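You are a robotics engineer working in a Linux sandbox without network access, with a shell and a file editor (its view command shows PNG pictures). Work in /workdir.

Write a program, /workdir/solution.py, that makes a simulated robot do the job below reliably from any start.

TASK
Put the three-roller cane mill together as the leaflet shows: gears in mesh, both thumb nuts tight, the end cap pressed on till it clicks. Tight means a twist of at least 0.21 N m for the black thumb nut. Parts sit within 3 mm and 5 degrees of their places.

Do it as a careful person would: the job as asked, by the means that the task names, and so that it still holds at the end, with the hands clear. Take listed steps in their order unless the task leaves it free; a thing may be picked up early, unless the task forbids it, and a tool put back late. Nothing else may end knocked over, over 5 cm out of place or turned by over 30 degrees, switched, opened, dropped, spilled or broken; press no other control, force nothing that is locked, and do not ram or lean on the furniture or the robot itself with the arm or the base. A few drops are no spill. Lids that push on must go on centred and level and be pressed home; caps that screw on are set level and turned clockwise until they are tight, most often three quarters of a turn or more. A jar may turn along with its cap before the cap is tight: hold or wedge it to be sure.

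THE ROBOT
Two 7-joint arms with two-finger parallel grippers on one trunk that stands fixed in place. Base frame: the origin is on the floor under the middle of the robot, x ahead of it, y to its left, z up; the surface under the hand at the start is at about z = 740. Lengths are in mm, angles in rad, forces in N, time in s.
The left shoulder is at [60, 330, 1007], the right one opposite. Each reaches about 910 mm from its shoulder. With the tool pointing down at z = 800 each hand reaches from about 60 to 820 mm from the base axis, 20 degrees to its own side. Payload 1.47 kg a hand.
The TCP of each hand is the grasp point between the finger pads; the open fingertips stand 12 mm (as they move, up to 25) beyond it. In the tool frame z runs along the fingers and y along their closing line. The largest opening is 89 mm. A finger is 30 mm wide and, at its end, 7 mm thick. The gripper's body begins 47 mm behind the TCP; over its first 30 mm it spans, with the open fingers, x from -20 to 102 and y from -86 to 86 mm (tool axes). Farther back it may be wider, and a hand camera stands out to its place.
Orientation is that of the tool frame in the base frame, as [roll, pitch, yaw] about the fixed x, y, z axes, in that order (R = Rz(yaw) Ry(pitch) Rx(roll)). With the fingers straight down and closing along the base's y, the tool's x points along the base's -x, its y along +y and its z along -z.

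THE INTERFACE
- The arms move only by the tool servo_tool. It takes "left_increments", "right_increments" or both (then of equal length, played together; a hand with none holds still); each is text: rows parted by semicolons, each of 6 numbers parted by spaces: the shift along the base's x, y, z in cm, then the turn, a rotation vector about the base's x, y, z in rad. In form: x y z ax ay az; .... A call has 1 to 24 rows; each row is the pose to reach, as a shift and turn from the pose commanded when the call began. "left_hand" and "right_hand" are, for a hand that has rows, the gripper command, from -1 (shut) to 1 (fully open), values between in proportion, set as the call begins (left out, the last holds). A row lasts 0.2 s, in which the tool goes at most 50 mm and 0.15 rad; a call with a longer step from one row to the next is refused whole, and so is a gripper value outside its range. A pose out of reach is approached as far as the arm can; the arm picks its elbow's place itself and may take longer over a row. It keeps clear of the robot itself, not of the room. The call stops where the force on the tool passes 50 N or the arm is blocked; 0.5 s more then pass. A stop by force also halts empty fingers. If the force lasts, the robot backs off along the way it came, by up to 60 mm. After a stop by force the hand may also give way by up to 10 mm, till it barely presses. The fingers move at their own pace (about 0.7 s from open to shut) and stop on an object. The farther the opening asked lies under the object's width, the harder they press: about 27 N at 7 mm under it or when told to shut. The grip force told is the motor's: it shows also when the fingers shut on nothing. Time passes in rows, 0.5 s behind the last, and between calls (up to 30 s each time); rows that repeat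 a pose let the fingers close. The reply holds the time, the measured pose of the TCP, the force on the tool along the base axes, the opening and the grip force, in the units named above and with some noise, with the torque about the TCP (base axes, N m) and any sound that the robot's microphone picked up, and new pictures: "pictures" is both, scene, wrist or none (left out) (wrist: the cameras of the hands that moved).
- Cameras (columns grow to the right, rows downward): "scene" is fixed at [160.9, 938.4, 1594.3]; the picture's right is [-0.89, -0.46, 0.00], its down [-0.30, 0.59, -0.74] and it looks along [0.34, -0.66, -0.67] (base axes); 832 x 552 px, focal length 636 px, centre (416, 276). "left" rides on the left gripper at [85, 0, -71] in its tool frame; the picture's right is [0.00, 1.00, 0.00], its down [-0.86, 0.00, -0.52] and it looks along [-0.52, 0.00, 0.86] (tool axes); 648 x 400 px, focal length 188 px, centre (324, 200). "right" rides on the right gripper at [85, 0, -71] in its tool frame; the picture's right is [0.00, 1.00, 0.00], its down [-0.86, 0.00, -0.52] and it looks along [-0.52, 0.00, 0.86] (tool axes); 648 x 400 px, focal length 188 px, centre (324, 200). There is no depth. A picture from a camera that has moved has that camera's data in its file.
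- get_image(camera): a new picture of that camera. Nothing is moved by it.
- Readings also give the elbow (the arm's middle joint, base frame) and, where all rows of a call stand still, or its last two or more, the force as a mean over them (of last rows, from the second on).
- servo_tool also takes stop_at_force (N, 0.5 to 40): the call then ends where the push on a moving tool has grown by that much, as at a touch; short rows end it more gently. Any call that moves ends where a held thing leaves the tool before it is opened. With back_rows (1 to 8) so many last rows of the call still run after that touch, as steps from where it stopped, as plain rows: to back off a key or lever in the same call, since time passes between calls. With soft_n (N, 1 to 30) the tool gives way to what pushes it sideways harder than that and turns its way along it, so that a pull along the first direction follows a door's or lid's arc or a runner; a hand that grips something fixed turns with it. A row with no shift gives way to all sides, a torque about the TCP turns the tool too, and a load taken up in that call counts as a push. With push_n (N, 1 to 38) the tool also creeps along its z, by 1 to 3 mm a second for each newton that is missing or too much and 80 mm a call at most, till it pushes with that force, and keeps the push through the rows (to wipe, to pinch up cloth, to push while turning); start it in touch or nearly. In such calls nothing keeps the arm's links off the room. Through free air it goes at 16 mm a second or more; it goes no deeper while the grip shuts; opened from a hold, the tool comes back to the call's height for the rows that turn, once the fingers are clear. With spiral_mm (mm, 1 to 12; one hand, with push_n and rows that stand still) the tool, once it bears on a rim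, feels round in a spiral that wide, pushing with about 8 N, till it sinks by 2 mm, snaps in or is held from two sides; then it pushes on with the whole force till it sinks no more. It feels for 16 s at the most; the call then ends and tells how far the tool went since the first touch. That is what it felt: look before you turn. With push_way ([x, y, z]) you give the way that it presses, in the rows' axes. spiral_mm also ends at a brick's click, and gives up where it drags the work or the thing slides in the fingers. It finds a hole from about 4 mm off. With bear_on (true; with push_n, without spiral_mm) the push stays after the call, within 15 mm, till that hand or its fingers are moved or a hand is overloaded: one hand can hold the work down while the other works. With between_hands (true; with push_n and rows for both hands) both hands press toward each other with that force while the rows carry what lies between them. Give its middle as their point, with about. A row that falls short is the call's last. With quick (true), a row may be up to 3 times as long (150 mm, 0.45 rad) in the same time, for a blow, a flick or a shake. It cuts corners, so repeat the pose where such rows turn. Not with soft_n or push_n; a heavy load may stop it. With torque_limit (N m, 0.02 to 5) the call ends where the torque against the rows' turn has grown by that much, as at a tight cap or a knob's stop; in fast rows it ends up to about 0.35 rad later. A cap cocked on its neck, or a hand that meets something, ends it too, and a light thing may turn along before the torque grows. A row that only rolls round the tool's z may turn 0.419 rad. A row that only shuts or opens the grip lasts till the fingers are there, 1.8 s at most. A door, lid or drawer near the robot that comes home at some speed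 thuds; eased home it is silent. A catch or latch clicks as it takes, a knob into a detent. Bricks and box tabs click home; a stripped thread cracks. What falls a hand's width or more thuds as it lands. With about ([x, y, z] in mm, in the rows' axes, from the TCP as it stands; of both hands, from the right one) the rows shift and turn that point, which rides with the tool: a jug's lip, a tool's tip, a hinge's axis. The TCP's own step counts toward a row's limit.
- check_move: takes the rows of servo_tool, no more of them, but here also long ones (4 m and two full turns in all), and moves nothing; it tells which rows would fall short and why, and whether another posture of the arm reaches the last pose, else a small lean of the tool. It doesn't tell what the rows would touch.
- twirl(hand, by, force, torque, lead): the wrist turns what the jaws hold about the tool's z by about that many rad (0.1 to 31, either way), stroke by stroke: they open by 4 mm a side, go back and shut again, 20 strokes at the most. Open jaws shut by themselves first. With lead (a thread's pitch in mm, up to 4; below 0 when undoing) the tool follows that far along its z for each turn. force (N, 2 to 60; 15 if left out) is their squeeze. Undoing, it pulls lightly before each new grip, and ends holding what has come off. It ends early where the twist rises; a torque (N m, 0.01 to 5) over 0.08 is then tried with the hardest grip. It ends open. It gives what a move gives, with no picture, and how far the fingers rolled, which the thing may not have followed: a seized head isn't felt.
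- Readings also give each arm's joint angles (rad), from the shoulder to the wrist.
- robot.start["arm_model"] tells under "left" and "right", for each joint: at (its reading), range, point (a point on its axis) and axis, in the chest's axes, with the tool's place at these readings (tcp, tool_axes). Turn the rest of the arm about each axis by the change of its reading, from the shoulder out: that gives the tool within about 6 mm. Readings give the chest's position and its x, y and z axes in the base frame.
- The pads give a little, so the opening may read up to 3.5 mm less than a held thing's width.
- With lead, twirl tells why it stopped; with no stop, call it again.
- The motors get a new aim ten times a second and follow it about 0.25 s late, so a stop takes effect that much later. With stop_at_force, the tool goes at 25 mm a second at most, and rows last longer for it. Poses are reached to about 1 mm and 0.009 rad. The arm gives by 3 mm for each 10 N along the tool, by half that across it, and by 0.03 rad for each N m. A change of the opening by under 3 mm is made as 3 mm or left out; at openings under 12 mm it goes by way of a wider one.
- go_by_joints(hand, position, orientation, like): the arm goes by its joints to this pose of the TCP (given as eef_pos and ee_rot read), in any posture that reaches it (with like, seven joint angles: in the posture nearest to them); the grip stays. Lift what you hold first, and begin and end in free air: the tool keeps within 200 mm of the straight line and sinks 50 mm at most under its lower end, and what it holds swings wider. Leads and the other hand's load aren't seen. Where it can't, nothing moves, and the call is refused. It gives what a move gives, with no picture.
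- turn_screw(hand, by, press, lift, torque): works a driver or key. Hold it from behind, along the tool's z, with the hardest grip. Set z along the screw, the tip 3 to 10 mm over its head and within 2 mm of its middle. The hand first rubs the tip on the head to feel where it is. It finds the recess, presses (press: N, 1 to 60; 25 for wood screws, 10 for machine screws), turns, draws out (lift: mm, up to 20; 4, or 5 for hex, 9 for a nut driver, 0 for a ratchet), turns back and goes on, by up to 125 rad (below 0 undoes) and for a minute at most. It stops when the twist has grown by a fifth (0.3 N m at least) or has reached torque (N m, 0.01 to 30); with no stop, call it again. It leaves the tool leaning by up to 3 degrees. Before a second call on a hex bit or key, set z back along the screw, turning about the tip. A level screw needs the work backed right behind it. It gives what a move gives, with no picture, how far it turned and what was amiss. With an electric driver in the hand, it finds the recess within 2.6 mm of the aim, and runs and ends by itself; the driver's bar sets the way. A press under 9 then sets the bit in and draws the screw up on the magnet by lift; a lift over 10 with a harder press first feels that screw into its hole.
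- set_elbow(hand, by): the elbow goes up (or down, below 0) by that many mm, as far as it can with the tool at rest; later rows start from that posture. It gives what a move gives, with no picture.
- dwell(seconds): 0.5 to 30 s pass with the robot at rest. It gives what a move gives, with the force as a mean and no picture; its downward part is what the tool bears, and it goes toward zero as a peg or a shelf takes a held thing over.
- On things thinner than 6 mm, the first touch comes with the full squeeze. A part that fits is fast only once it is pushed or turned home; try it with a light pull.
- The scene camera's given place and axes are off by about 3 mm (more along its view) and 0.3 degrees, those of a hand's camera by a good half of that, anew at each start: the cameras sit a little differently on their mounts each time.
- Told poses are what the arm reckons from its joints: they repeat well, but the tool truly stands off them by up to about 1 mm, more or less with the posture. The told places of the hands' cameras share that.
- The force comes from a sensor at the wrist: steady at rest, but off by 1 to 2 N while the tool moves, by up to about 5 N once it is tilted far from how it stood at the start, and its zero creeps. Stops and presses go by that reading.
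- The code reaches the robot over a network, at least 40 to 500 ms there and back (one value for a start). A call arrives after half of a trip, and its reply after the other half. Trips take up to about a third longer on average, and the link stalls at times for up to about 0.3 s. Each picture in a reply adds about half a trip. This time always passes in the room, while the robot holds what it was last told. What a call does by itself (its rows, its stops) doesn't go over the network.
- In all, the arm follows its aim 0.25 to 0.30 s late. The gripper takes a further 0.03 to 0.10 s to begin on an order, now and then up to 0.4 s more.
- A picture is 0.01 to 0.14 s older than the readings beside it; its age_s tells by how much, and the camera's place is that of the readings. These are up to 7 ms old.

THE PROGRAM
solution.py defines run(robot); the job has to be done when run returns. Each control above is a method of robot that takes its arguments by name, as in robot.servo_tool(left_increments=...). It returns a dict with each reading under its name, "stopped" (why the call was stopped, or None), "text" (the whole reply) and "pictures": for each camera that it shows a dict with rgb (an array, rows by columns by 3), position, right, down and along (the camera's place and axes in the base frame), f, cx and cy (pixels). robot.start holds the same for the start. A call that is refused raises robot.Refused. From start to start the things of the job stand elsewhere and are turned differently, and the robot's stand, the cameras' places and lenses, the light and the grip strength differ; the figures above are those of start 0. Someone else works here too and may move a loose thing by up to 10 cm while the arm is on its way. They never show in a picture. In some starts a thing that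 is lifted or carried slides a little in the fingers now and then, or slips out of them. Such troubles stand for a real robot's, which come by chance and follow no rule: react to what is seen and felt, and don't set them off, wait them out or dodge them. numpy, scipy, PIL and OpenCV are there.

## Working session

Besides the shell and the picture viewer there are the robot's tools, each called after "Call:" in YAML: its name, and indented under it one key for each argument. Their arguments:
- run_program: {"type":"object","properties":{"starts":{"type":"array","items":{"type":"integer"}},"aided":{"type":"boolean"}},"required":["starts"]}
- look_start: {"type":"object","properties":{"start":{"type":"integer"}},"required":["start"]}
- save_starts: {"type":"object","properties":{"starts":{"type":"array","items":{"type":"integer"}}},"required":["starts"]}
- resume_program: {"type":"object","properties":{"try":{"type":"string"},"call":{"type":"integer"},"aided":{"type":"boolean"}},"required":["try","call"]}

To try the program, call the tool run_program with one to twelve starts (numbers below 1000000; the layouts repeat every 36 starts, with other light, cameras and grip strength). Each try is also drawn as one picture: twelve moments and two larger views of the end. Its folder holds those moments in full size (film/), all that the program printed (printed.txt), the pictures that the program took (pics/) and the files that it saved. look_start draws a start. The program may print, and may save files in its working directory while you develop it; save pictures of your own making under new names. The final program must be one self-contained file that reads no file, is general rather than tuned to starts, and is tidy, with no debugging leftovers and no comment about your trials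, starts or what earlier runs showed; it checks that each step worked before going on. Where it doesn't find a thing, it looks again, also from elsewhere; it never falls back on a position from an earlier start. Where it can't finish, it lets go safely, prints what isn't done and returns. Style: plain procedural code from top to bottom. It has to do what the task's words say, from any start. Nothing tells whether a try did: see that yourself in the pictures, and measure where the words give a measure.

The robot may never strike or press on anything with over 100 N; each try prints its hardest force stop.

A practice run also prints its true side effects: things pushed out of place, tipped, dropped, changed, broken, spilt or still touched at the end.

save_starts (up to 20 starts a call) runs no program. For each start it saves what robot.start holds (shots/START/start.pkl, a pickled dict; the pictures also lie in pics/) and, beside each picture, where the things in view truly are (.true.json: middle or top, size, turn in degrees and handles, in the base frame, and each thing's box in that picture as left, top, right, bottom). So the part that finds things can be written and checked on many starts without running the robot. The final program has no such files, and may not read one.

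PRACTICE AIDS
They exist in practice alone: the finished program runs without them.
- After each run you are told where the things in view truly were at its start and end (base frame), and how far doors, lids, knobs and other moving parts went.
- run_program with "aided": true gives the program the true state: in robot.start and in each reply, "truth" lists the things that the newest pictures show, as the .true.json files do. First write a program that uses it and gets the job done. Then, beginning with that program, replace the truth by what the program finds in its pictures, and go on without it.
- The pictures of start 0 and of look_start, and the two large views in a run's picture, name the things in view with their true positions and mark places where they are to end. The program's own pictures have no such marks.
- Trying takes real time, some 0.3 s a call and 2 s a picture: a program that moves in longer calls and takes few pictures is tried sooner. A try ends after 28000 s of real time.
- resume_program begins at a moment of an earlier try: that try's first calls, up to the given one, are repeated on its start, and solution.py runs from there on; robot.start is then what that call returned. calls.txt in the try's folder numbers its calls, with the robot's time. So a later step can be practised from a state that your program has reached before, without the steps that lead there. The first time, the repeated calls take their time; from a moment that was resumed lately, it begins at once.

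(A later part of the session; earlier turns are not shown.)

View /workdir/v/m.png

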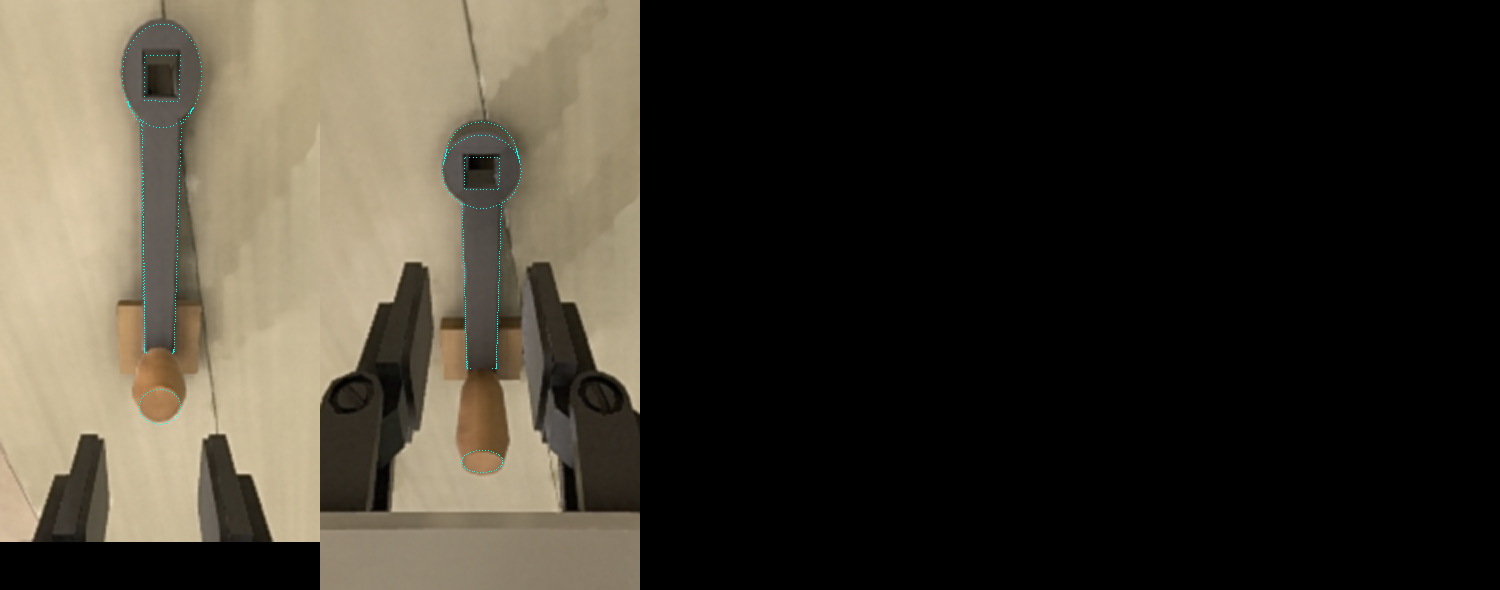

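```bash
cd /workdir; ls; wc -l src/*.py; cat build.sh; cat sub.py; cat lg
```

```text
build.sh
chaos_data.py
dev.py
gfit.py
lg
lib0.py
lib1.py
mont.py
pics
resume.py
runs
shots
solution.py
src
start0
sub.py
t.py
tchaos.py
tfind.py
theld.py
tplan.py
v
vt.py
   18 src/00_head.py
   37 src/05_dev.py
  162 src/10_geom.py
  100 src/15_shapes.py
  136 src/20_vision.py
   67 src/30_hand.py
  238 src/40_find.py
  237 src/50_move.py
  244 src/60_plan.py
  150 src/70_look.py
  349 src/80_job.py
 1738 total
#!/bin/bash
# build.sh          -> dev solution.py ; build.sh final -> solution.py without dev lines
cd /workdir
if [ "$1" = final ]; then cat $(ls src/*.py | grep -v dev) | grep -v '#DEV$' > solution.py
else cat src/*.py $2 > solution.py; fi
python -c "import ast;ast.parse(open('solution.py').read())" && wc -l solution.py
def sub(f,a,b):
    import glob
    f=glob.glob(f'/workdir/src/{f}*')[0]
    s=open(f).read(); assert s.count(a)==1,(f,a,s.count(a)); open(f,'w').write(s.replace(a,b))
def between(f, a, b, new):
    import glob
    p=glob.glob(f'/workdir/src/{f}*')[0]; s=open(p).read()
    assert s.count(a)>=1,(f,a)
    i=s.index(a); j=s.index(b,i) if b else len(s)
    open(p,'w').write(s[:i]+new+s[j:])
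#!/bin/bash
# lg RUN [pattern] [width]
grep -E "${2:-.}" runs/$1*/log.txt | sed 's/stopped in row \([0-9]*\)[^:]*: the force on the tool changed[^|]*/TOUCH\1/; s/ q \[[^]]*\]//; s/  follow left/L/; s/  follow right/R/; s/, /,/g' | cut -c1-${3:-200}
```

```bash
cd /workdir; cat src/0*.py src/1*.py src/2*.py
```

```text
"""Puts the three-roller cane mill together as its leaflet shows.

The parts are found by fitting their shapes to the wrist cameras' pictures. Each is then picked up,
measured in the fingers, set into its seat by feel and looked at again. Lengths are in mm.
"""
import cv2
import numpy as np
from numpy.linalg import inv, norm
from scipy.spatial.transform import Rotation

HANDS = ('left', 'right')
TABLE = 740.0
FULL_OPENING = 88.8
UP = np.array([0.0, 0.0, 1.0])

NOW = {}      # the robot and its latest reading
ARMS = {}     # per hand: its model, its camera's mount and what it holds
THINGS = []   # what is known to be on the table: kind, pose, and for a fitted part its seat on the bed


import time as _time
_LOG = []
def _fmt(a):
    if isinstance(a, np.ndarray):
        if a.shape == (4, 4):
            return '<%.1f %.1f %.1f|%.1f %.1f %.1f>' % (*a[:3, 3], *np.degrees(Rotation.from_matrix(a[:3, :3] @ rot((1e-5, 2e-5, 0))).as_euler('xyz')))
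        return str(np.round(a, 2).tolist())
    if isinstance(a, (float, np.floating)): return '%.2f' % a
    return str(a).replace('np.float64', '').replace('np.float32', '')
def note(*a):
    line = '%6.1f #%d ' % (NOW.get('reading', {}).get('clock', 0), NOW.get('calls', 0)) + ' '.join(_fmt(x) for x in a)
    if 'robot' in NOW:
        with open('log.txt', 'a') as f: f.write(line + '\n')
    _LOG.append(line)

import pickle as _pickle, re as _re
def extra_text():
    t = NOW['reading']['text']
    return ' | '.join(l for l in t.split('\n') if l and not _re.match(r'(clock|left|right|chest|stopped)', l))[:400]
def dev_view(view, hand):
    with open('views.pkl', 'ab') as f:
        _pickle.dump(dict(name=view['name'], hand=hand, opening=gap(hand), held=ARMS[hand]['held'], things=THINGS, truth=NOW.get('truth'),
                          mount=ARMS[hand]['mount'], tool=view.get('tool')), f)
def dev_draw(tag, view, items, zoom=3, pad=25):
    P = np.vstack([project(view, outline(s, p, view)[0]) for s, p in items] + [np.zeros((0, 2))])
    if not len(P): return
    lo = np.maximum(P.min(0) - pad, 0).astype(int); hi = np.minimum(P.max(0) + pad, view['size']).astype(int)
    im = (255 * (np.clip(view['image'][lo[1]:hi[1], lo[0]:hi[0]], 0, 255) / 255) ** .75).astype(np.uint8)
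    z = min(zoom, 740 / im.shape[1], 500 / im.shape[0]); im = cv2.resize(im, None, fx=z, fy=z, interpolation=cv2.INTER_CUBIC)
    for p in P:
        q = np.maximum(np.round((p - lo + .5) * z - .5).astype(int), 0); im[q[1]:q[1] + 1 + (z > 2.5), q[0]:q[0] + 1 + (z > 2.5)] = (0, 255, 255)
    cv2.putText(im, view['name'][:3] + ' ' + tag, (2, 12), 0, .45, (255, 255, 255))
    cv2.imwrite('fit_%s_%s.jpg' % (view['name'], tag.replace(' ', '_')), im[..., ::-1], [1, 92])
def dev_state():
    with open('state_%03d.pkl' % NOW['calls'], 'wb') as f: _pickle.dump((THINGS, ARMS, NOW['calls'], NOW['reading'] | {'pictures': {}}, {k: v for k, v in NOW.items() if k not in ('robot', 'reading', 'calls', 'upto')}), f)


# ---------------------------------------------------------------- frames

def rot(vector):
    return cv2.Rodrigues(np.array(vector, float))[0]


def rot_vector(matrix):
    return Rotation.from_matrix(matrix).as_rotvec()


def frame(place=(0, 0, 0), turn=(0, 0, 0)):
    """A 4x4 pose from a place and a rotation vector or matrix."""
    pose = np.eye(4)
    pose[:3, :3] = turn if np.ndim(turn) == 2 else rot(turn)
    pose[:3, 3] = place
    return pose


def upright(x, y, z, yaw=0.0):
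    return frame((x, y, z), (0, 0, yaw))


def apply(pose, points):
    return np.asarray(points, float) @ pose[:3, :3].T + pose[:3, 3]


def shifted(pose, by):
    return frame(pose[:3, 3] + by, pose[:3, :3])


def turned(pose, vector, about):
    """The pose turned by a rotation vector about a point."""
    return frame(about) @ frame(turn=vector) @ frame(-np.asarray(about, float)) @ pose


def yaw_of(pose):
    return np.arctan2(pose[1, 0], pose[0, 0])


def lean_of(pose):
    return np.arccos(np.clip(pose[2, 2], -1, 1))


def quarter_turns(pose):
    """How many quarter turns a part is from standing on its foot."""
    return round(lean_of(pose) / (np.pi / 2))


def wrap(angle, period=2 * np.pi):
    return (angle + period / 2) % period - period / 2


def heading(angle):
    return np.array([np.cos(angle), np.sin(angle), 0.0])


# ---------------------------------------------------------------- solids

def cylinder(radius, z0, z1, stuff=None, x=0.0, edged=True):
    return dict(round=True, stuff=stuff, edged=edged, mid=np.array([x, 0, (z0 + z1) / 2]),
                half=np.array([radius, radius, (z1 - z0) / 2]))


def box(x0, x1, y0, y1, z0, z1, stuff=None, edged=True):
    low, high = np.array([x0, y0, z0], float), np.array([x1, y1, z1], float)
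    return dict(round=False, stuff=stuff, edged=edged, mid=(low + high) / 2, half=np.abs(high - low) / 2)


def ring(radius, z, x=0.0, y=0.0):
    a = np.linspace(0, 2 * np.pi, 37)
    return np.c_[x + radius * np.cos(a), y + radius * np.sin(a), np.full(37, z)]


def oblong(half_x, half_y, z, x=0.0, y=0.0):
    corners = np.array([[1, 1], [-1, 1], [-1, -1], [1, -1], [1, 1]]) * [half_x, half_y]
    return np.c_[corners + [x, y], np.full(5, z)]


def solid_lines(solid, eye):
    """The lines along which a solid shows edges to an eye."""
    (x, y, z), (a, b, c) = solid['mid'], solid['half']
    if solid['round']:
        lines = [ring(a, z - c, x, y), ring(a, z + c, x, y)]
        spread = np.arccos(min(1.0, a / max(np.hypot(eye[0] - x, eye[1] - y), 1e-6)))
        toward = np.arctan2(eye[1] - y, eye[0] - x)
        feet = [[x, y, z - c] + a * heading(toward + s * spread) for s in (-1, 1) if spread]
    else:
        lines = [oblong(a, b, z - c, x, y), oblong(a, b, z + c, x, y)]
        feet = lines[0][:4]
    return lines + [np.array([foot, foot + [0, 0, 2 * c]]) for foot in feet]


def along_lines(lines, spacing):
    """Evenly spread points on polylines, and the lines' directions there."""
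    points, ways = [], []
    for line in lines:
        steps = np.diff(line, axis=0)
        lengths = norm(steps, axis=1)
        ends = np.cumsum(lengths)
        count = max(1, int(round(ends[-1] / spacing)))
        at = (np.arange(count) + 0.5) * ends[-1] / count
        k = np.searchsorted(ends, at)
        ways.append(steps[k] / lengths[k, None])
        points.append(line[k + 1] - ways[-1] * (ends[k] - at)[:, None])
    return np.vstack(points), np.vstack(ways)


def entry(solid, eye, rays, grow=0.0):
    """The t at which each line eye + t * ray enters the solid; inf where it misses."""
    start, half = eye - solid['mid'], solid['half'] + grow
    with np.errstate(all='ignore'):
        a, b = (-half - start) / rays, (half - start) / rays
        near, far = np.maximum.reduce(list(np.minimum(a, b).T)), np.minimum.reduce(list(np.maximum(a, b).T))
        if solid['round']:
            aa, bb = (rays[:, :2] ** 2).sum(1), rays[:, :2] @ start[:2]
            root = np.sqrt(bb * bb - aa * (start[:2] @ start[:2] - half[0] ** 2))
            near, far = np.maximum(near, (-bb - root) / aa), np.minimum(far, (root - bb) / aa)
        return np.where((near < far) & (far > 0), near, np.inf)


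def hidden(points, eye, bodies, grow):
    """Which points are hidden from the eye by bodies, each given as (shape, pose)."""
    result, rays = np.zeros(len(points), bool), points - eye
    squares = (rays * rays).sum(1)
    for shape, pose in bodies:
        middle = apply(pose, shape['middle']) - eye
        part = np.clip(rays @ middle / squares, 0, 1)
        near = np.flatnonzero(part * (part * squares - 2 * rays @ middle) + middle @ middle < (shape['radius'] + 3) ** 2)
        if len(near):
            start, turned_rays = (eye - pose[:3, 3]) @ pose[:3, :3], rays[near] @ pose[:3, :3]
            for solid in shape['solids']:
                result[near] |= entry(solid, start, turned_rays, grow) < 1
    return result


def distance(solids, pose, points):
    """Signed distance from each point to the nearest of the solids."""
    local = apply(inv(pose), points)
    best = np.full(local.shape[:-1], np.inf)
    for solid in solids:
        d = np.abs(local - solid['mid'])
        if solid['round']:
            d = np.stack([np.hypot(d[..., 0], d[..., 1]), d[..., 2]], -1) - solid['half'][1:]
        else:
            d = d - solid['half']
        best = np.minimum(best, norm(np.maximum(d, 0), axis=-1) + np.minimum(d.max(-1), 0))
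    return best


def cloud(solids, spacing):
    """Points all over the solids' surfaces."""
    points = []
    for solid in solids:
        half = solid['half']
        grid = np.stack(np.meshgrid(*[np.linspace(-h, h, int(2 * h / spacing) + 2) for h in half]), -1).reshape(-1, 3)
        grid = grid[(np.abs(grid) > half - 1e-6).any(1)]
        if solid['round']:
            grid[:, :2] *= (np.abs(grid[:, :2]).max(1) / (norm(grid[:, :2], axis=1) + 1e-9))[:, None]
        points.append(grid + solid['mid'])
    return np.vstack(points)


# ---------------------------------------------------------------- the parts

LYING, UPSIDE_DOWN = (0, np.pi / 2, 0), (0, np.pi, 0)


def resting(points, turn):
    """The pose in which points, so turned, rest on the ground."""
    return frame(-UP * (points @ rot(turn).T)[:, 2].min(), turn)


def make_shape(solids, lines=(), bulk=(), turns=(), **facts):
    """A part on its foot: solids and edge lines as they are seen, and further bulk to keep clear of.

    It is looked for by the colour of its first solid, standing or in the rests that the turns give.
    period is the turn about z after which the part is the same again (0 if it is round).
    """
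    points = cloud(list(solids) + list(bulk), 3.0)
    low, high = points.min(0), points.max(0)
    marks = [(s['stuff'], cloud([dict(s, half=s['half'] * 0.8)], s['half'].max() / 3)) for s in solids if s['stuff']]
    return dict(dict(period=0.0, shiny=False, ends=[np.eye(4)]), solids=solids, lines=list(lines), cloud=points, marks=marks,
                top=high[2], middle=(low + high) / 2, radius=norm(high - low) / 2, squat=bool(turns) and high[2] < 30,
                rests=[np.eye(4)] + [resting(points, turn) for turn in turns], **facts)


def roller_shape(stuff, square_top, *pin):
    return make_shape([cylinder(22.4, 14.5, 76, stuff), cylinder(8, 0, 14.5), cylinder(8, 76, 102),
                       cylinder(6.3, 102, square_top, 'steel', edged=False), *pin], turns=[LYING])


def square_shape(top, *pin):
    """The square end of a roller's shaft."""
    return make_shape([box(-5.6, 5.6, -5.6, 5.6, 102, top - 1.3), *pin], [oblong(4.6, 4.6, top)], period=np.pi / 2)


def gear_shape():
    flank = np.array([[18.9, 5.1, 12], [19.6, 1.7, 12], [24, 1.3, 12], [26.2, 0.4, 12]])
    tooth = np.vstack([flank * [1, -1, 1], flank[::-1]])
    teeth = np.vstack([tooth[1:] @ rot(UP * k * np.pi / 6).T for k in range(12)])
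    return make_shape([cylinder(19.5, 0, 12, 'yellow', edged=False), cylinder(26, 0, 11.5, edged=False)],
                      [teeth, oblong(6.9, 6.9, 12)], [cylinder(27.3, 0, 12)], period=np.pi / 2)


def leaflet_shape():
    """The leaflet leans on its prop, and is known by the red view from above in its corner."""
    sheet = make_shape([box(21, 70, -194, -57, -1, 0, 'red'), box(0, 300, -210.5, 210.5, -1, 0, 'steel')], period=2 * np.pi)
    return dict(sheet, rests=[frame((0, 0, 3), (0, -np.pi / 3, 0))])


SHAFTS, STUDS = (0, -48, 48), (-118, 118)
SHAPES = {
    'bed': make_shape([box(-140, 140, -50, 50, 0, 12, 'red')]
                      + [cylinder(15, 12, 26, 'yellow', x, edged=False) for x in SHAFTS]
                      + [cylinder(4, 18, 116, x=x) for x in STUDS],
                      [ring(15, 26, x) for x in SHAFTS], [box(-86, 86, -43, 43, 12, 24)], period=np.pi),
    'plate': make_shape([box(-135, 135, -20, 20, 0, 14, 'red')],
                        [ring(12.2, 14, x) for x in SHAFTS] + [ring(4.6, 14, x) for x in STUDS], period=np.pi),
    'leaflet': leaflet_shape(),
    'rack': make_shape([box(-110, 110, -30, 30, 0, 18, 'wood')], [ring(8.3, 18, x) for x in (-80, 0, 80)], period=np.pi),
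    'dark roller': roller_shape('dark', 131, cylinder(3.7, 131, 140, edged=False)),
    'pale roller': roller_shape('wood', 119),
    'block': make_shape([box(-22, 22, -20, 20, 0, 10, 'wood')], period=np.pi),
    'crank': make_shape([box(12, 112, -7.8, 7.8, 10.5, 17.5, 'black'), cylinder(14.9, 0, 17.9, 'black'),
                         cylinder(9, 18, 61.7, 'wood', 118, edged=False), cylinder(12, 32, 52, x=118, edged=False)],
                        [oblong(6.6, 6.6, 17.9), ring(9.05, 61.7, 118)], [box(112, 128, -8, 8, 10, 18)],
                        turns=[(0, 0.087, 0), (1.57, 0.02, -0.02), (-1.57, 0.02, 0.02)], period=2 * np.pi),
    'gear': gear_shape(),
    'bush': make_shape([cylinder(15.1, 13, 22, 'yellow'), cylinder(15.9, 13, 21), cylinder(11, 0, 13)],
                       [ring(8.15, 22), ring(8.15, 0)], turns=[(0, 1.22, 0), LYING, UPSIDE_DOWN]),
    'nut': make_shape([cylinder(15.7, 4, 15, 'black'), cylinder(11, 0, 4, edged=False)],
                      [ring(4.15, 15), ring(4.15, 0), ring(10.9, 0)], turns=[LYING, UPSIDE_DOWN]),
    'cap': make_shape([cylinder(10.85, 0, 13.6, 'green')], [ring(4.3, 0)], [cylinder(7, 13, 16)], [LYING, UPSIDE_DOWN]),
    'pillar': make_shape([cylinder(11.3, z, z + 2, 'steel', edged=False) for z in (72, 0)] + [cylinder(11.9, 0.7, 73.3, 'steel')],
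                         [ring(11.3, 74), ring(5.8, 74), ring(5.8, 0.5)], turns=[LYING], shiny=True,
                         ends=[np.eye(4), frame(UP * 74, UPSIDE_DOWN)]),
}
SQUARES = {'dark roller': square_shape(131, cylinder(3.8, 131, 140)), 'pale roller': square_shape(119)}
LEAST_LIKENESS = {'bed': 0.45, 'plate': 0.55, 'leaflet': 0.35, 'rack': 0.45, 'dark roller': 0.35, 'pale roller': 0.35,
                  'block': 0.3, 'crank': 0.38, 'gear': 0.26, 'bush': 0.43, 'nut': 0.43, 'cap': 0.43, 'pillar': 0.36}
COUNTS = {'pale roller': 2, 'gear': 3, 'bush': 3, 'nut': 2, 'pillar': 2}

# Mean and spread of each stuff's lightness, redness and yellowness, as logs against the table top's.
COLOURS = {
    'table': ((-0.05, 0.0, 0.0), (0.3, 0.035, 0.04)),
    'red': ((-0.8, 0.62, -0.03), (0.5, 0.2, 0.12)),
    'yellow': ((-0.5, 0.17, 0.8), (0.55, 0.08, 0.27)),
    'wood': ((-0.15, 0.17, 0.22), (0.3, 0.07, 0.08)),
    'dark': ((-0.95, 0.13, 0.1), (0.3, 0.06, 0.1)),
    'black': ((-1.15, -0.06, -0.14), (0.35, 0.06, 0.08)),
    'steel': ((-0.15, -0.04, -0.13), (0.35, 0.04, 0.06)),
    'green': ((-0.6, -0.6, 0.25), (0.5, 0.25, 0.2)),
}

# The leaflet's steps: each part's kind, and where along the bed it goes.
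STEPS = [[('dark roller', 0), ('pale roller', -48), ('pale roller', 48)], [('pillar', x) for x in STUDS], [('plate', 0)],
         [('bush', x) for x in SHAFTS], [('nut', x) for x in STUDS], [('gear', x) for x in SHAFTS[::-1]],
         [('crank', 0)], [('cap', 0)]]
SEAT_HEIGHTS = {'dark roller': 16, 'pale roller': 16, 'pillar': 20, 'plate': 94, 'bush': 95, 'nut': 108,
                'gear': 117, 'crank': 129, 'cap': 148}


# ---------------------------------------------------------------- fitting shapes to pictures

def make_view(picture, pose):
    """A picture with the pose of its camera."""
    image = cv2.GaussianBlur(np.asarray(picture['rgb'], np.float32), (0, 0), 0.6)
    return dict(image=image, size=np.array(image.shape[1::-1]), f=picture['f'], hand=[],
                centre=np.array([picture['cx'], picture['cy']]) - 0.5, pose=pose, back=inv(pose), eye=pose[:3, 3])


def project(view, points):
    local = apply(view['back'], points)
    return local[..., :2] / np.maximum(local[..., 2:], 1.0) * view['f'] + view['centre']


def in_picture(view, pixels, margin=4):
    return ((pixels > margin) & (pixels < view['size'] - 1 - margin)).all(-1)


def sample(image, pixels):
    """Values of an image at an array of pixel places."""
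    flat = pixels.reshape(-1, 2).astype(np.float32)
    padded = np.zeros((len(flat) // 512 + 1, 512, 2), np.float32)
    padded.reshape(-1, 2)[:len(flat)] = flat
    values = cv2.remap(image, padded, None, cv2.INTER_LINEAR, borderMode=cv2.BORDER_REPLICATE)
    return values.reshape(-1, *image.shape[2:])[:len(flat)].reshape(pixels.shape[:-1] + image.shape[2:])


def edge_field(view):
    """Per pixel, how clear an edge is (0 to 1), as a vector at twice the edge normal's angle."""
    if 'edges' not in view:
        image = np.log(view['image'] + 25)
        gx, gy = (cv2.Sobel(image, cv2.CV_32F, *d, scale=1 / 8) for d in ((1, 0), (0, 1)))
        field = np.dstack([(gx * gx - gy * gy).sum(2), (2 * gx * gy).sum(2)])
        power = norm(field, axis=2, keepdims=True) + 1e-9
        view['edges'] = (field / power * np.sqrt(power) / (np.sqrt(power) + 0.06)).astype(np.float32)
    return view['edges']


def outline(shape, pose, view, others=(), spacing=1.5):
    """The points of a shape's edges that the view should show, and the edges' directions."""
    eye = apply(inv(pose), view['eye'])
    lines = shape['lines'] + [line for solid in shape['solids'] if solid['edged']
                              for line in solid_lines(solid, eye)]
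    points, ways = along_lines(lines, spacing * max(60.0, norm(eye - shape['middle'])) / view['f'])
    points, ways = apply(pose, points), ways @ pose[:3, :3].T
    keep = in_picture(view, project(view, points)) & (apply(view['back'], points)[:, 2] > 15)
    points, ways = points[keep], ways[keep]
    keep = ~hidden(points, view['eye'], [(shape, pose)], -0.25)
    points, ways = points[keep], ways[keep]
    keep = ~hidden(points, view['eye'], list(others) + view['hand'], 0.8)
    return points[keep], ways[keep]


def normals(view, points, ways):
    step = project(view, points + 0.1 * ways) - project(view, points)
    return step[..., ::-1] * [1, -1] / (norm(step, axis=-1, keepdims=True) + 1e-9)


def edge_scores(shape, pose, views, poses, others=(), spacing=2.5):
    """How well the shape's edges, taken as seen at pose, lie on the pictures' edges at each of poses."""
    moves = np.array(poses) @ inv(pose)
    total, count = np.zeros(len(moves)), 0
    for view in views:
        points, ways = outline(shape, pose, view, others, spacing)
        count += len(points)
        for k in range(0, len(moves) if len(points) else 0, 400):
            turns = moves[k:k + 400, :3, :3].transpose(0, 2, 1)
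            moved = points @ turns + moves[k:k + 400, None, :3, 3]
            n = normals(view, moved, ways @ turns)
            field = sample(edge_field(view), project(view, moved))
            agree = field[..., 0] * (n[..., 0] ** 2 - n[..., 1] ** 2) + field[..., 1] * 2 * n[..., 0] * n[..., 1]
            total[k:k + 400] += (agree * np.abs(agree) / (norm(field, axis=-1) + 1e-6)).sum(1)
    return total / max(count, 12)


def steps(reach, step):
    return np.arange(-int(reach / step + 1e-6), int(reach / step + 1e-6) + 1) * step


def search(shape, pose, views, shifts, turns=((0, 0, 0),), others=(), about=None, spacing=2.5):
    """The best of all shifts and turns of a pose, by edge score."""
    about = apply(pose, shape['middle']) if about is None else about
    poses = np.repeat([turned(pose, turn, about) for turn in turns], len(shifts), axis=0)
    poses[:, :3, 3] += np.tile(shifts, (len(turns), 1))
    scores = edge_scores(shape, pose, views, poses, others, spacing)
    return poses[scores.argmax()], scores.max()


def shift_grid(xs, ys, zs=(0.0,), axes=np.eye(3)):
    return np.stack(np.meshgrid(xs, ys, zs), -1).reshape(-1, 3) @ axes.T


def edge_offsets(view, pixels, normal, reach):
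    """How far along each normal the picture's edge lies, and a weight for that."""
    offsets = np.arange(-reach - 1, reach + 1.01, 0.5)
    profile = sample(view['image'], pixels[:, None] + offsets[:, None] * normal[:, None])
    slope = norm(profile[:, 2:] - profile[:, :-2], axis=2)
    peaks = (slope[:, 1:-1] >= slope[:, 2:]) & (slope[:, 1:-1] >= slope[:, :-2])
    best = np.argmax(peaks * slope[:, 1:-1] * np.exp(-0.5 * (offsets[2:-2] / reach) ** 2), 1) + 1
    before, top, after = (slope[np.arange(len(best)), best + k] for k in (-1, 0, 1))
    found = offsets[best + 1] + 0.25 * (before - after) / np.minimum(before - 2 * top + after, -1e-6)
    contrast = top / (profile.mean((1, 2)) + 25)
    weight = np.clip((contrast - 0.04) / 0.12, 0, 1) * np.clip(1 - (found / (reach + 0.3)) ** 2, 0, 1) ** 2
    return np.clip(found, -reach, reach), weight * peaks.any(1)


def refine(shape, pose, views, spread, others=(), axes=np.eye(3), prior=None, reaches=(2.5, 2, 1.5, 1.5, 1, 1)):
    """Moves a pose till the shape's edges lie on the pictures' edges.

    spread tells how far it may be from the prior pose: shifts along and turns about the axes.
    Returns the pose and the share of the edges that were found.
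    """
    prior = pose if prior is None else prior
    stiffness = 1 / (np.array(spread, float) + 1e-5) ** 2
    share = 0.0
    for reach in reaches:
        middle = apply(pose, shape['middle'])
        gap = np.r_[(apply(prior, shape['middle']) - middle) @ axes, rot_vector(prior[:3, :3] @ pose[:3, :3].T) @ axes]
        matrix, vector, weights = np.diag(stiffness), stiffness * gap, [np.zeros(1)]
        for view in views:
            points, ways = outline(shape, pose, view, others)
            if len(points) < 4:
                continue
            pixels, normal = project(view, points), normals(view, points, ways)
            found, weight = edge_offsets(view, pixels, normal, reach)
            motions = [0.01 * a for a in axes.T] + [0.01 * np.cross(a, points - middle) / 100 for a in axes.T]
            rows = np.stack([((project(view, points + m) - pixels) * normal).sum(1) for m in motions], 1)
            rows *= [100, 100, 100, 1e4, 1e4, 1e4]
            matrix, vector = matrix + rows.T @ (rows * weight[:, None]), vector + rows.T @ (weight * found)
            weights.append(weight)
        step = np.linalg.solve(matrix, vector)
        pose = shifted(turned(pose, axes @ step[3:], middle), axes @ step[:3])
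        share = np.concatenate(weights).mean()
    return pose, share
```

```bash
cd /workdir; cat src/3*.py src/4*.py
```

```text
# ---------------------------------------------------------------- the hands

def finger_reach(opening):
    """How far the fingertips stand beyond the TCP; they swing on 55 mm links."""
    return 55 * np.sqrt(1 - ((opening / 2 - 8.93) / 55) ** 2) - 31.85


def hand_screen(opening):
    """The solids of a hand that hide things from its own camera, in the tool frame."""
    tip, solids = finger_reach(opening), [box(-24, 24, -50, 50, -150, -47)]
    for s in (1, -1):
        y = s * opening / 2
        solids += [box(-14.5, 15, y, y + s * 7.6, tip - 38, tip),
                   box(-12, 12, y, y + s * 12, tip - 45, tip - 14),
                   box(-18, 18, y + s * 4, y + s * 33, tip - 90, tip - 34)]
    return dict(solids=solids, middle=np.array([0, 0, -50]), radius=120)


def finger_edges(opening):
    tip, lines = finger_reach(opening), []
    for s in (1, -1):
        y = s * (opening / 2 + 0.08)
        lines += [[[11, y, tip], [-11, y, tip]], [[-14.34, y, tip - 4], [-14.34, y, tip - 30]],
                  [[15, y + s, tip], [15, y + s * 5.5, tip]],
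                  [[15, y + s * 7.55, tip - 4], [15, y + s * 7.55, tip - 13]]]
    return dict(solids=[], lines=[np.array(line) for line in lines], middle=np.zeros(3), radius=0)


def calibrate(hand, reading):
    """Finds from the open fingers in its picture where a hand's camera sits. Returns whether they were plain to see."""
    picture = reading['pictures'][hand]
    axes = Rotation.from_matrix(np.c_[picture['right'], picture['down'], picture['along']]).as_matrix()
    told, shape = make_view(picture, frame(picture['position'], axes)), finger_edges(reading[hand + '_opening'])
    pose, _ = search(shape, tool_pose(reading, hand), [told], shift_grid(steps(6, 0.75), steps(6, 0.75), steps(15, 1.5), axes))
    pose, share = refine(shape, pose, [told], [3, 3, 6, 0, 0, 0], axes=axes)
    ARMS[hand]['mount'] = inv(pose) @ told['pose']
    return share > 0.55


def hand_view(hand, picture, reading):
    """A picture of a hand's camera, with what the hand and its load hide in it."""
    at, held = tool_pose(reading, hand), ARMS[hand]['held']
    load = [(SHAPES[held['kind']], at @ held['grip'])] if held else []
    return dict(make_view(picture, at @ ARMS[hand]['mount']), tool=at, hand=[(hand_screen(reading[hand + '_opening']), at)] + load)


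def tool_pose(reading, hand):
    return frame(reading[hand + '_eef_pos'], Rotation.from_euler('xyz', reading[hand + '_ee_rot']).as_matrix())


def hand_cloud(opening):
    """Points all over a hand, in the tool frame."""
    tip, fingers, links = finger_reach(opening) + 1, [], []
    for s in (1, -1):
        y = s * opening / 2
        fingers += [box(-15, 15, y, y + s * 8, tip - 14, tip)]
        links += [box(-15, 15, y, y + s * 13, tip - 45, tip - 13), box(-18, 18, y, y + s * 42, tip - 70, tip - 33)]
    body = [box(-24, 24, -66, 66, -77, -44), box(20, 85, -8, 8, -125, -75), box(65, 110, -18, 18, -115, -54)]
    wrist = [box(-40, 40, -66, 66, -150, -77), cylinder(52, -210, -150), cylinder(68, -320, -210)]
    return np.vstack([cloud(fingers, 4.5), cloud(links + body, 9), cloud(wrist, 16)])


def hand_turn(yaw, tilt=0.0):
    """The fingers point down, or by tilt toward yaw; the camera is on the side of yaw."""
    return rot(UP * yaw) @ rot((0, -tilt, 0)) @ np.diag([1.0, -1, -1])


# ---------------------------------------------------------------- finding things

PLAN_STEP = 3.0
PLAN = np.stack(np.meshgrid(np.arange(205, 960, PLAN_STEP), np.arange(-450, 900, PLAN_STEP), [TABLE], indexing='ij'), -1)[:, :, 0]


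def bodies(*but):
    return [(SHAPES[t['kind']], t['pose']) for t in THINGS if not any(t is b for b in but)]


def loose():
    return [thing for thing in THINGS if thing['kind'] != 'bed' and 'seat' not in thing]


def fitted():
    return [thing for thing in THINGS if 'seat' in thing]


def the_bed():
    return next(thing for thing in THINGS if thing['kind'] == 'bed')


def forget(thing):
    THINGS[:] = [kept for kept in THINGS if kept is not thing]


def seen(view, points, others):
    """Which of the points the view shows."""
    result = in_picture(view, project(view, points)) & (apply(view['back'], points)[:, 2] > 15)
    result[result] = ~hidden(points[result], view['eye'], view['hand'] + others, 1.5)
    return result


def stuff_maps(view):
    """For each stuff, how likely it is at each pixel."""
    if 'stuffs' not in view:
        image = np.log(view['image'] + 6)
        spots = shift_grid(np.arange(300, 800, 12), np.arange(-300, 750, 12), [TABLE])
        spots = spots[seen(view, spots, bodies())]
        spots = spots[np.argsort(norm(spots - view['eye'], axis=1))[:1200]]
        r, g, b = np.moveaxis(image - np.median(sample(image, project(view, spots)), 0), 2, 0)
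        colour = np.dstack([(r + g + b) / 3, r - g, g - b])
        odds = {stuff: (1 + (((colour - np.float32(mean)) / np.float32(spread)) ** 2).sum(2) / 6) ** -5
                for stuff, (mean, spread) in COLOURS.items()}
        total = sum(odds.values()) + 1e-4
        view['stuffs'] = {stuff: odds[stuff] / total for stuff in odds}
    return view['stuffs']


def pixel_worth(view):
    """How much each pixel tells of what is new on the table: most from straight above, nothing where a known thing is."""
    if 'worth' not in view:
        pixels = np.stack(np.meshgrid(*[np.arange(1.5, n, 4) for n in view['size']]), -1)
        rays = np.dstack([(pixels - view['centre']) / view['f'], np.ones(pixels.shape[:2])]) @ view['pose'][:3, :3].T
        free = ~hidden(view['eye'] + 300 * rays.reshape(-1, 3), view['eye'], view['hand'], 3)
        worth = free.reshape(rays.shape[:2]) * np.maximum(0, -rays[..., 2] / norm(rays, axis=2)) ** 3
        view['worth'] = cv2.resize(worth.astype(np.float32), tuple(view['size']))
    worth = view['worth'].copy()
    for shape, pose in bodies():
        for solid in shape['solids']:
            corners = apply(pose, np.vstack(solid_lines(solid, np.zeros(3))[:2]))
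            if apply(view['back'], corners)[:, 2].min() > 5:
                cv2.fillConvexPoly(worth, cv2.convexHull(np.rint(project(view, corners)).astype(np.int32)), 0)
    return worth


def plan_of(views, stuff, height):
    """A plan of the table that tells where the views agree on a stuff at a height."""
    total, weights = 0.0, 0.02
    for view in views:
        worth = pixel_worth(view)
        lens = np.array([[view['f'], 0, view['centre'][0]], [0, view['f'], view['centre'][1]], [0, 0, 1]])
        cells = np.array([[0, PLAN_STEP, PLAN[0, 0, 0]], [PLAN_STEP, 0, PLAN[0, 0, 1]], [0, 0, TABLE + height], [0, 0, 1]])
        both = cv2.warpPerspective(np.dstack([stuff_maps(view)[stuff] * worth, worth]),
                                   lens @ view['back'][:3] @ cells, PLAN.shape[1::-1],
                                   flags=cv2.INTER_LINEAR | cv2.WARP_INVERSE_MAP)
        total, weights = total + both[..., 0], weights + both[..., 1]
    return total / weights


def height_map(*but):
    """How high things stand on the plan, in cells of half its step."""
    heights = np.zeros(2 * np.array(PLAN.shape[:2]), np.float32)
    for thing in THINGS:
        if not any(thing is other for other in but):
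            points = apply(thing['pose'], SHAPES[thing['kind']]['cloud'])
            np.maximum.at(heights, cells_of(points), points[:, 2] - TABLE)
    return cv2.morphologyEx(heights, cv2.MORPH_CLOSE, np.ones((3, 3), np.uint8))


def table_extent():
    """How far each cell of a height map lies inside the things' outline, and so surely over the table."""
    heights = height_map()
    hull = cv2.convexHull(np.argwhere(heights > 0)[:, ::-1].astype(np.int32))
    return depth_in(cv2.fillConvexPoly(np.zeros(heights.shape, np.uint8), hull, 1))


def depth_in(cells):
    return cv2.distanceTransform(np.uint8(cells), cv2.DIST_L2, 5) * PLAN_STEP / 2


def cells_of(points):
    return tuple(np.clip(np.rint((points[..., k] - PLAN[0, 0, k]) * (2 / PLAN_STEP)).astype(int), 0, 2 * PLAN.shape[k] - 1)
                 for k in (0, 1))


def bare_places(views):
    """The cells of the plan where nothing known stands, and that have the table's colour around them."""
    taken = height_map()[::2, ::2] > 0
    table = cv2.morphologyEx(np.uint8(taken | (plan_of(views, 'table', 0) > 0.4)), cv2.MORPH_OPEN, np.ones((5, 5)))
    return (cv2.morphologyEx(table, cv2.MORPH_CLOSE, np.ones((25, 25))) > 0) & ~taken


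def guesses(shape, rest, views):
    """Rough poses in which a shape, in one of its rests, covers patches of its own colour."""
    stuff = shape['marks'][0][0]
    patches = [apply(rest, cloud([solid], 4.0)) for solid in shape['solids'] if solid['stuff'] == stuff]
    centre = max(patches, key=len).mean(0) * [1, 1, 0]
    heights = {round(h / 4) * 4 for h in np.percentile(patches[0][:, 2], (35, 80))}
    free = bare_places(views) if shape['radius'] < 100 else height_map()[::2, ::2] == 0
    plan = np.mean([plan_of(views, stuff, height) for height in heights], 0) * free
    period = shape['period'] if rest[2, 2] > 0.9 else 2 * np.pi
    yaws = np.arange(0, period - 0.01, np.pi / 12) if period > 2 else [0.0]
    half = int(norm((np.vstack(patches) - centre)[:, :2], axis=1).max() / PLAN_STEP) + 7
    plan, fits = np.pad(plan, half, 'edge'), []
    for yaw in yaws:
        inside, hole = np.zeros((2, 2 * half + 1, 2 * half + 1), np.float32)
        for patch in patches:
            cells = ((patch - centre) @ rot(UP * yaw).T)[:, 1::-1] / PLAN_STEP + half
            cv2.fillConvexPoly(inside, cv2.convexHull(np.rint(cells).astype(np.int32)), 1)
        around = cv2.dilate(inside, np.ones((9, 9))) - inside
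        hole[half, half] = 0.4 * shape['shiny'] * rest[2, 2]
        pattern = inside / inside.sum() - (1.6 if stuff == 'black' else 0.5) * around / around.sum() - hole
        fits.append(cv2.matchTemplate(plan, pattern, cv2.TM_CCORR))
    fit = np.max(fits, 0) * free
    poses, first = [], fit.max()
    for _ in range(7 if half < 20 else 4):
        peak = np.unravel_index(fit.argmax(), fit.shape)
        if fit[peak] < max(0.06, 0.3 * first):
            break
        yaw = yaws[np.argmax([f[peak] for f in fits])]
        poses += [frame(PLAN[peak], UP * (yaw + flip)) @ frame(-centre) @ rest
                  for flip in ((0, np.pi) if period > 4 else (0,))]
        fit[norm(PLAN - PLAN[peak], axis=2) < max(25, half * PLAN_STEP * 0.6)] = 0
    return poses


def marks_of(shape, pose):
    """Points of a shape, by the stuff that they show. A shiny part shows its own only where it faces up."""
    marks = [(stuff, apply(pose, points)) for stuff, points in shape['marks']]
    points = np.vstack([points for _, points in marks])
    return [(marks[0][0], points[points[:, 2] > points[:, 2].max() - 6])] if shape['shiny'] else marks


def best_views(shape, pose, views, others, count):
    """Those of the views that show a shape best."""
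    marks = marks_of(shape, pose)[0][1]
    worth = np.array([seen(view, marks, others).mean() / norm(view['eye'] - marks.mean(0)) for view in views])
    return [views[k] for k in np.argsort(-worth)[:count] if worth[k] > 0.3 * worth.max()]


def colour_match(shape, pose, views, others):
    """How well the colours bear out a shape at a pose, from 0 to 1; None if it is out of sight."""
    chances = []
    for stuff, marks in marks_of(shape, pose):
        values = [sample(stuff_maps(view)[stuff], project(view, marks[seen(view, marks, others)])) for view in views]
        if sum(map(len, values)) > 0.3 * len(marks):
            chances.append(np.concatenate(values).mean())
    return chances[0] * (0.5 + 0.5 * np.mean(chances[1:] or [1])) if chances else None


def likeness(shape, pose, views, others):
    """How well colours and edges bear out a shape at a pose: about 0.5 if it is there, near 0 if not."""
    edges = edge_scores(shape, pose, views, [pose], others)[0]
    return np.sqrt((colour_match(shape, pose, views, others) or 0) * max(0, edges))


def settle(shape, pose, views, others, reach=9.0, swing=0.15):
    """Fits a thing that rests on the table, from a pose that is up to reach and swing off."""
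    free = shape['period'] > 0 or abs(pose[2, 2]) < 0.95
    about = apply(pose, max((marks for _, marks in shape['marks'] if _ == shape['marks'][0][0]), key=len).mean(0))
    step = min(norm(view['eye'] - about) for view in views) / 130
    length = norm(apply(pose, shape['cloud'][::7]) - about, axis=1).max()
    swing = np.pi / 4 if 0 < shape['period'] < 2 else swing
    turns = np.outer(steps(swing * free, 1.5 * step / length), UP)
    pose, _ = search(shape, pose, views, shift_grid(steps(reach, step), steps(reach, step)), turns, others, about)
    along = pose[:3, 0] if shape['period'] or not free else pose[:3, 2]
    tips = len(shape['rests']) > 1 and free
    spread = [5, 5, 1.5 if tips else 0.5, 0, 0.03 * tips, 0.1 * free]
    return refine(shape, pose, views, spread, others, rot(UP * np.arctan2(along[1], along[0])))[0]


def rests_about(shape, pose):
    """The poses in which a part may have come to rest with its middle where that of the pose is."""
    place = np.r_[apply(pose, shape['middle'])[:2], TABLE]
    return [frame(place, UP * yaw) @ shifted(rest, -apply(rest, shape['middle']) * [1, 1, 0])
            for rest in shape['rests'] for yaw in (np.arange(0, 6.2, np.pi / 6) if quarter_turns(rest) == 1 else [0])]


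def identify(shape, pose, views, others):
    """Fits a squat part, which may have come to rest in any way, near a pose."""
    fits = [settle(shape, rest, views, others, 9, 0.26) for rest in rests_about(shape, pose)]
    return max(fits, key=lambda fit: edge_scores(shape, fit, views, [fit], others)[0] + 0.03 * quarter_turns(fit))


def clashes(shape, pose, others):
    points = apply(pose, np.vstack([marks for _, marks in shape['marks']]))
    return any((distance(other['solids'], at, points) < -0.5).mean() > 0.08 for other, at in others)


def find(kind, views):
    """Adds to THINGS those of a kind that are missing there and that the views show."""
    shape, others, found = SHAPES[kind], bodies(), []
    for rest in shape['rests'][:1] if shape['squat'] else shape['rests']:
        for pose in guesses(shape, rest, views):
            chosen = best_views(shape, pose, views, others, 3)
            if chosen and not clashes(shape, pose, others):
                pose = settle(shape, pose, chosen, others)
                if shape['squat'] and 0.2 < likeness(shape, pose, chosen, others) < LEAST_LIKENESS[kind] + 0.1:
                    pose = identify(shape, pose, chosen, others)
                found.append((likeness(shape, pose, chosen, others), pose))
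    note('find', kind, [(round(s, 2), p[:3, 3].round().tolist(), quarter_turns(p)) for s, p in sorted(found, key=lambda f: -f[0])[:5]])  #DEV
    for score, pose in sorted(found, key=lambda f: -f[0] * 0.7 ** times_missed(kind, f[1])):
        if score > LEAST_LIKENESS[kind] and lacking(kind) and not clashes(shape, pose, bodies()):
            THINGS.append(dict(kind=kind, pose=pose))
            THINGS[-1]['score'] = score  #DEV


def times_missed(kind, pose):
    """How often a close look has shown no such thing at that place."""
    return sum(gone['kind'] == kind and norm((gone['pose'] - pose)[:2, 3]) < 15 for gone in NOW['missed'])


def lacking(kind):
    known = THINGS + [arm['held'] for arm in ARMS.values() if arm.get('held')]
    return COUNTS.get(kind, 1) - sum(thing['kind'] == kind for thing in known)
```

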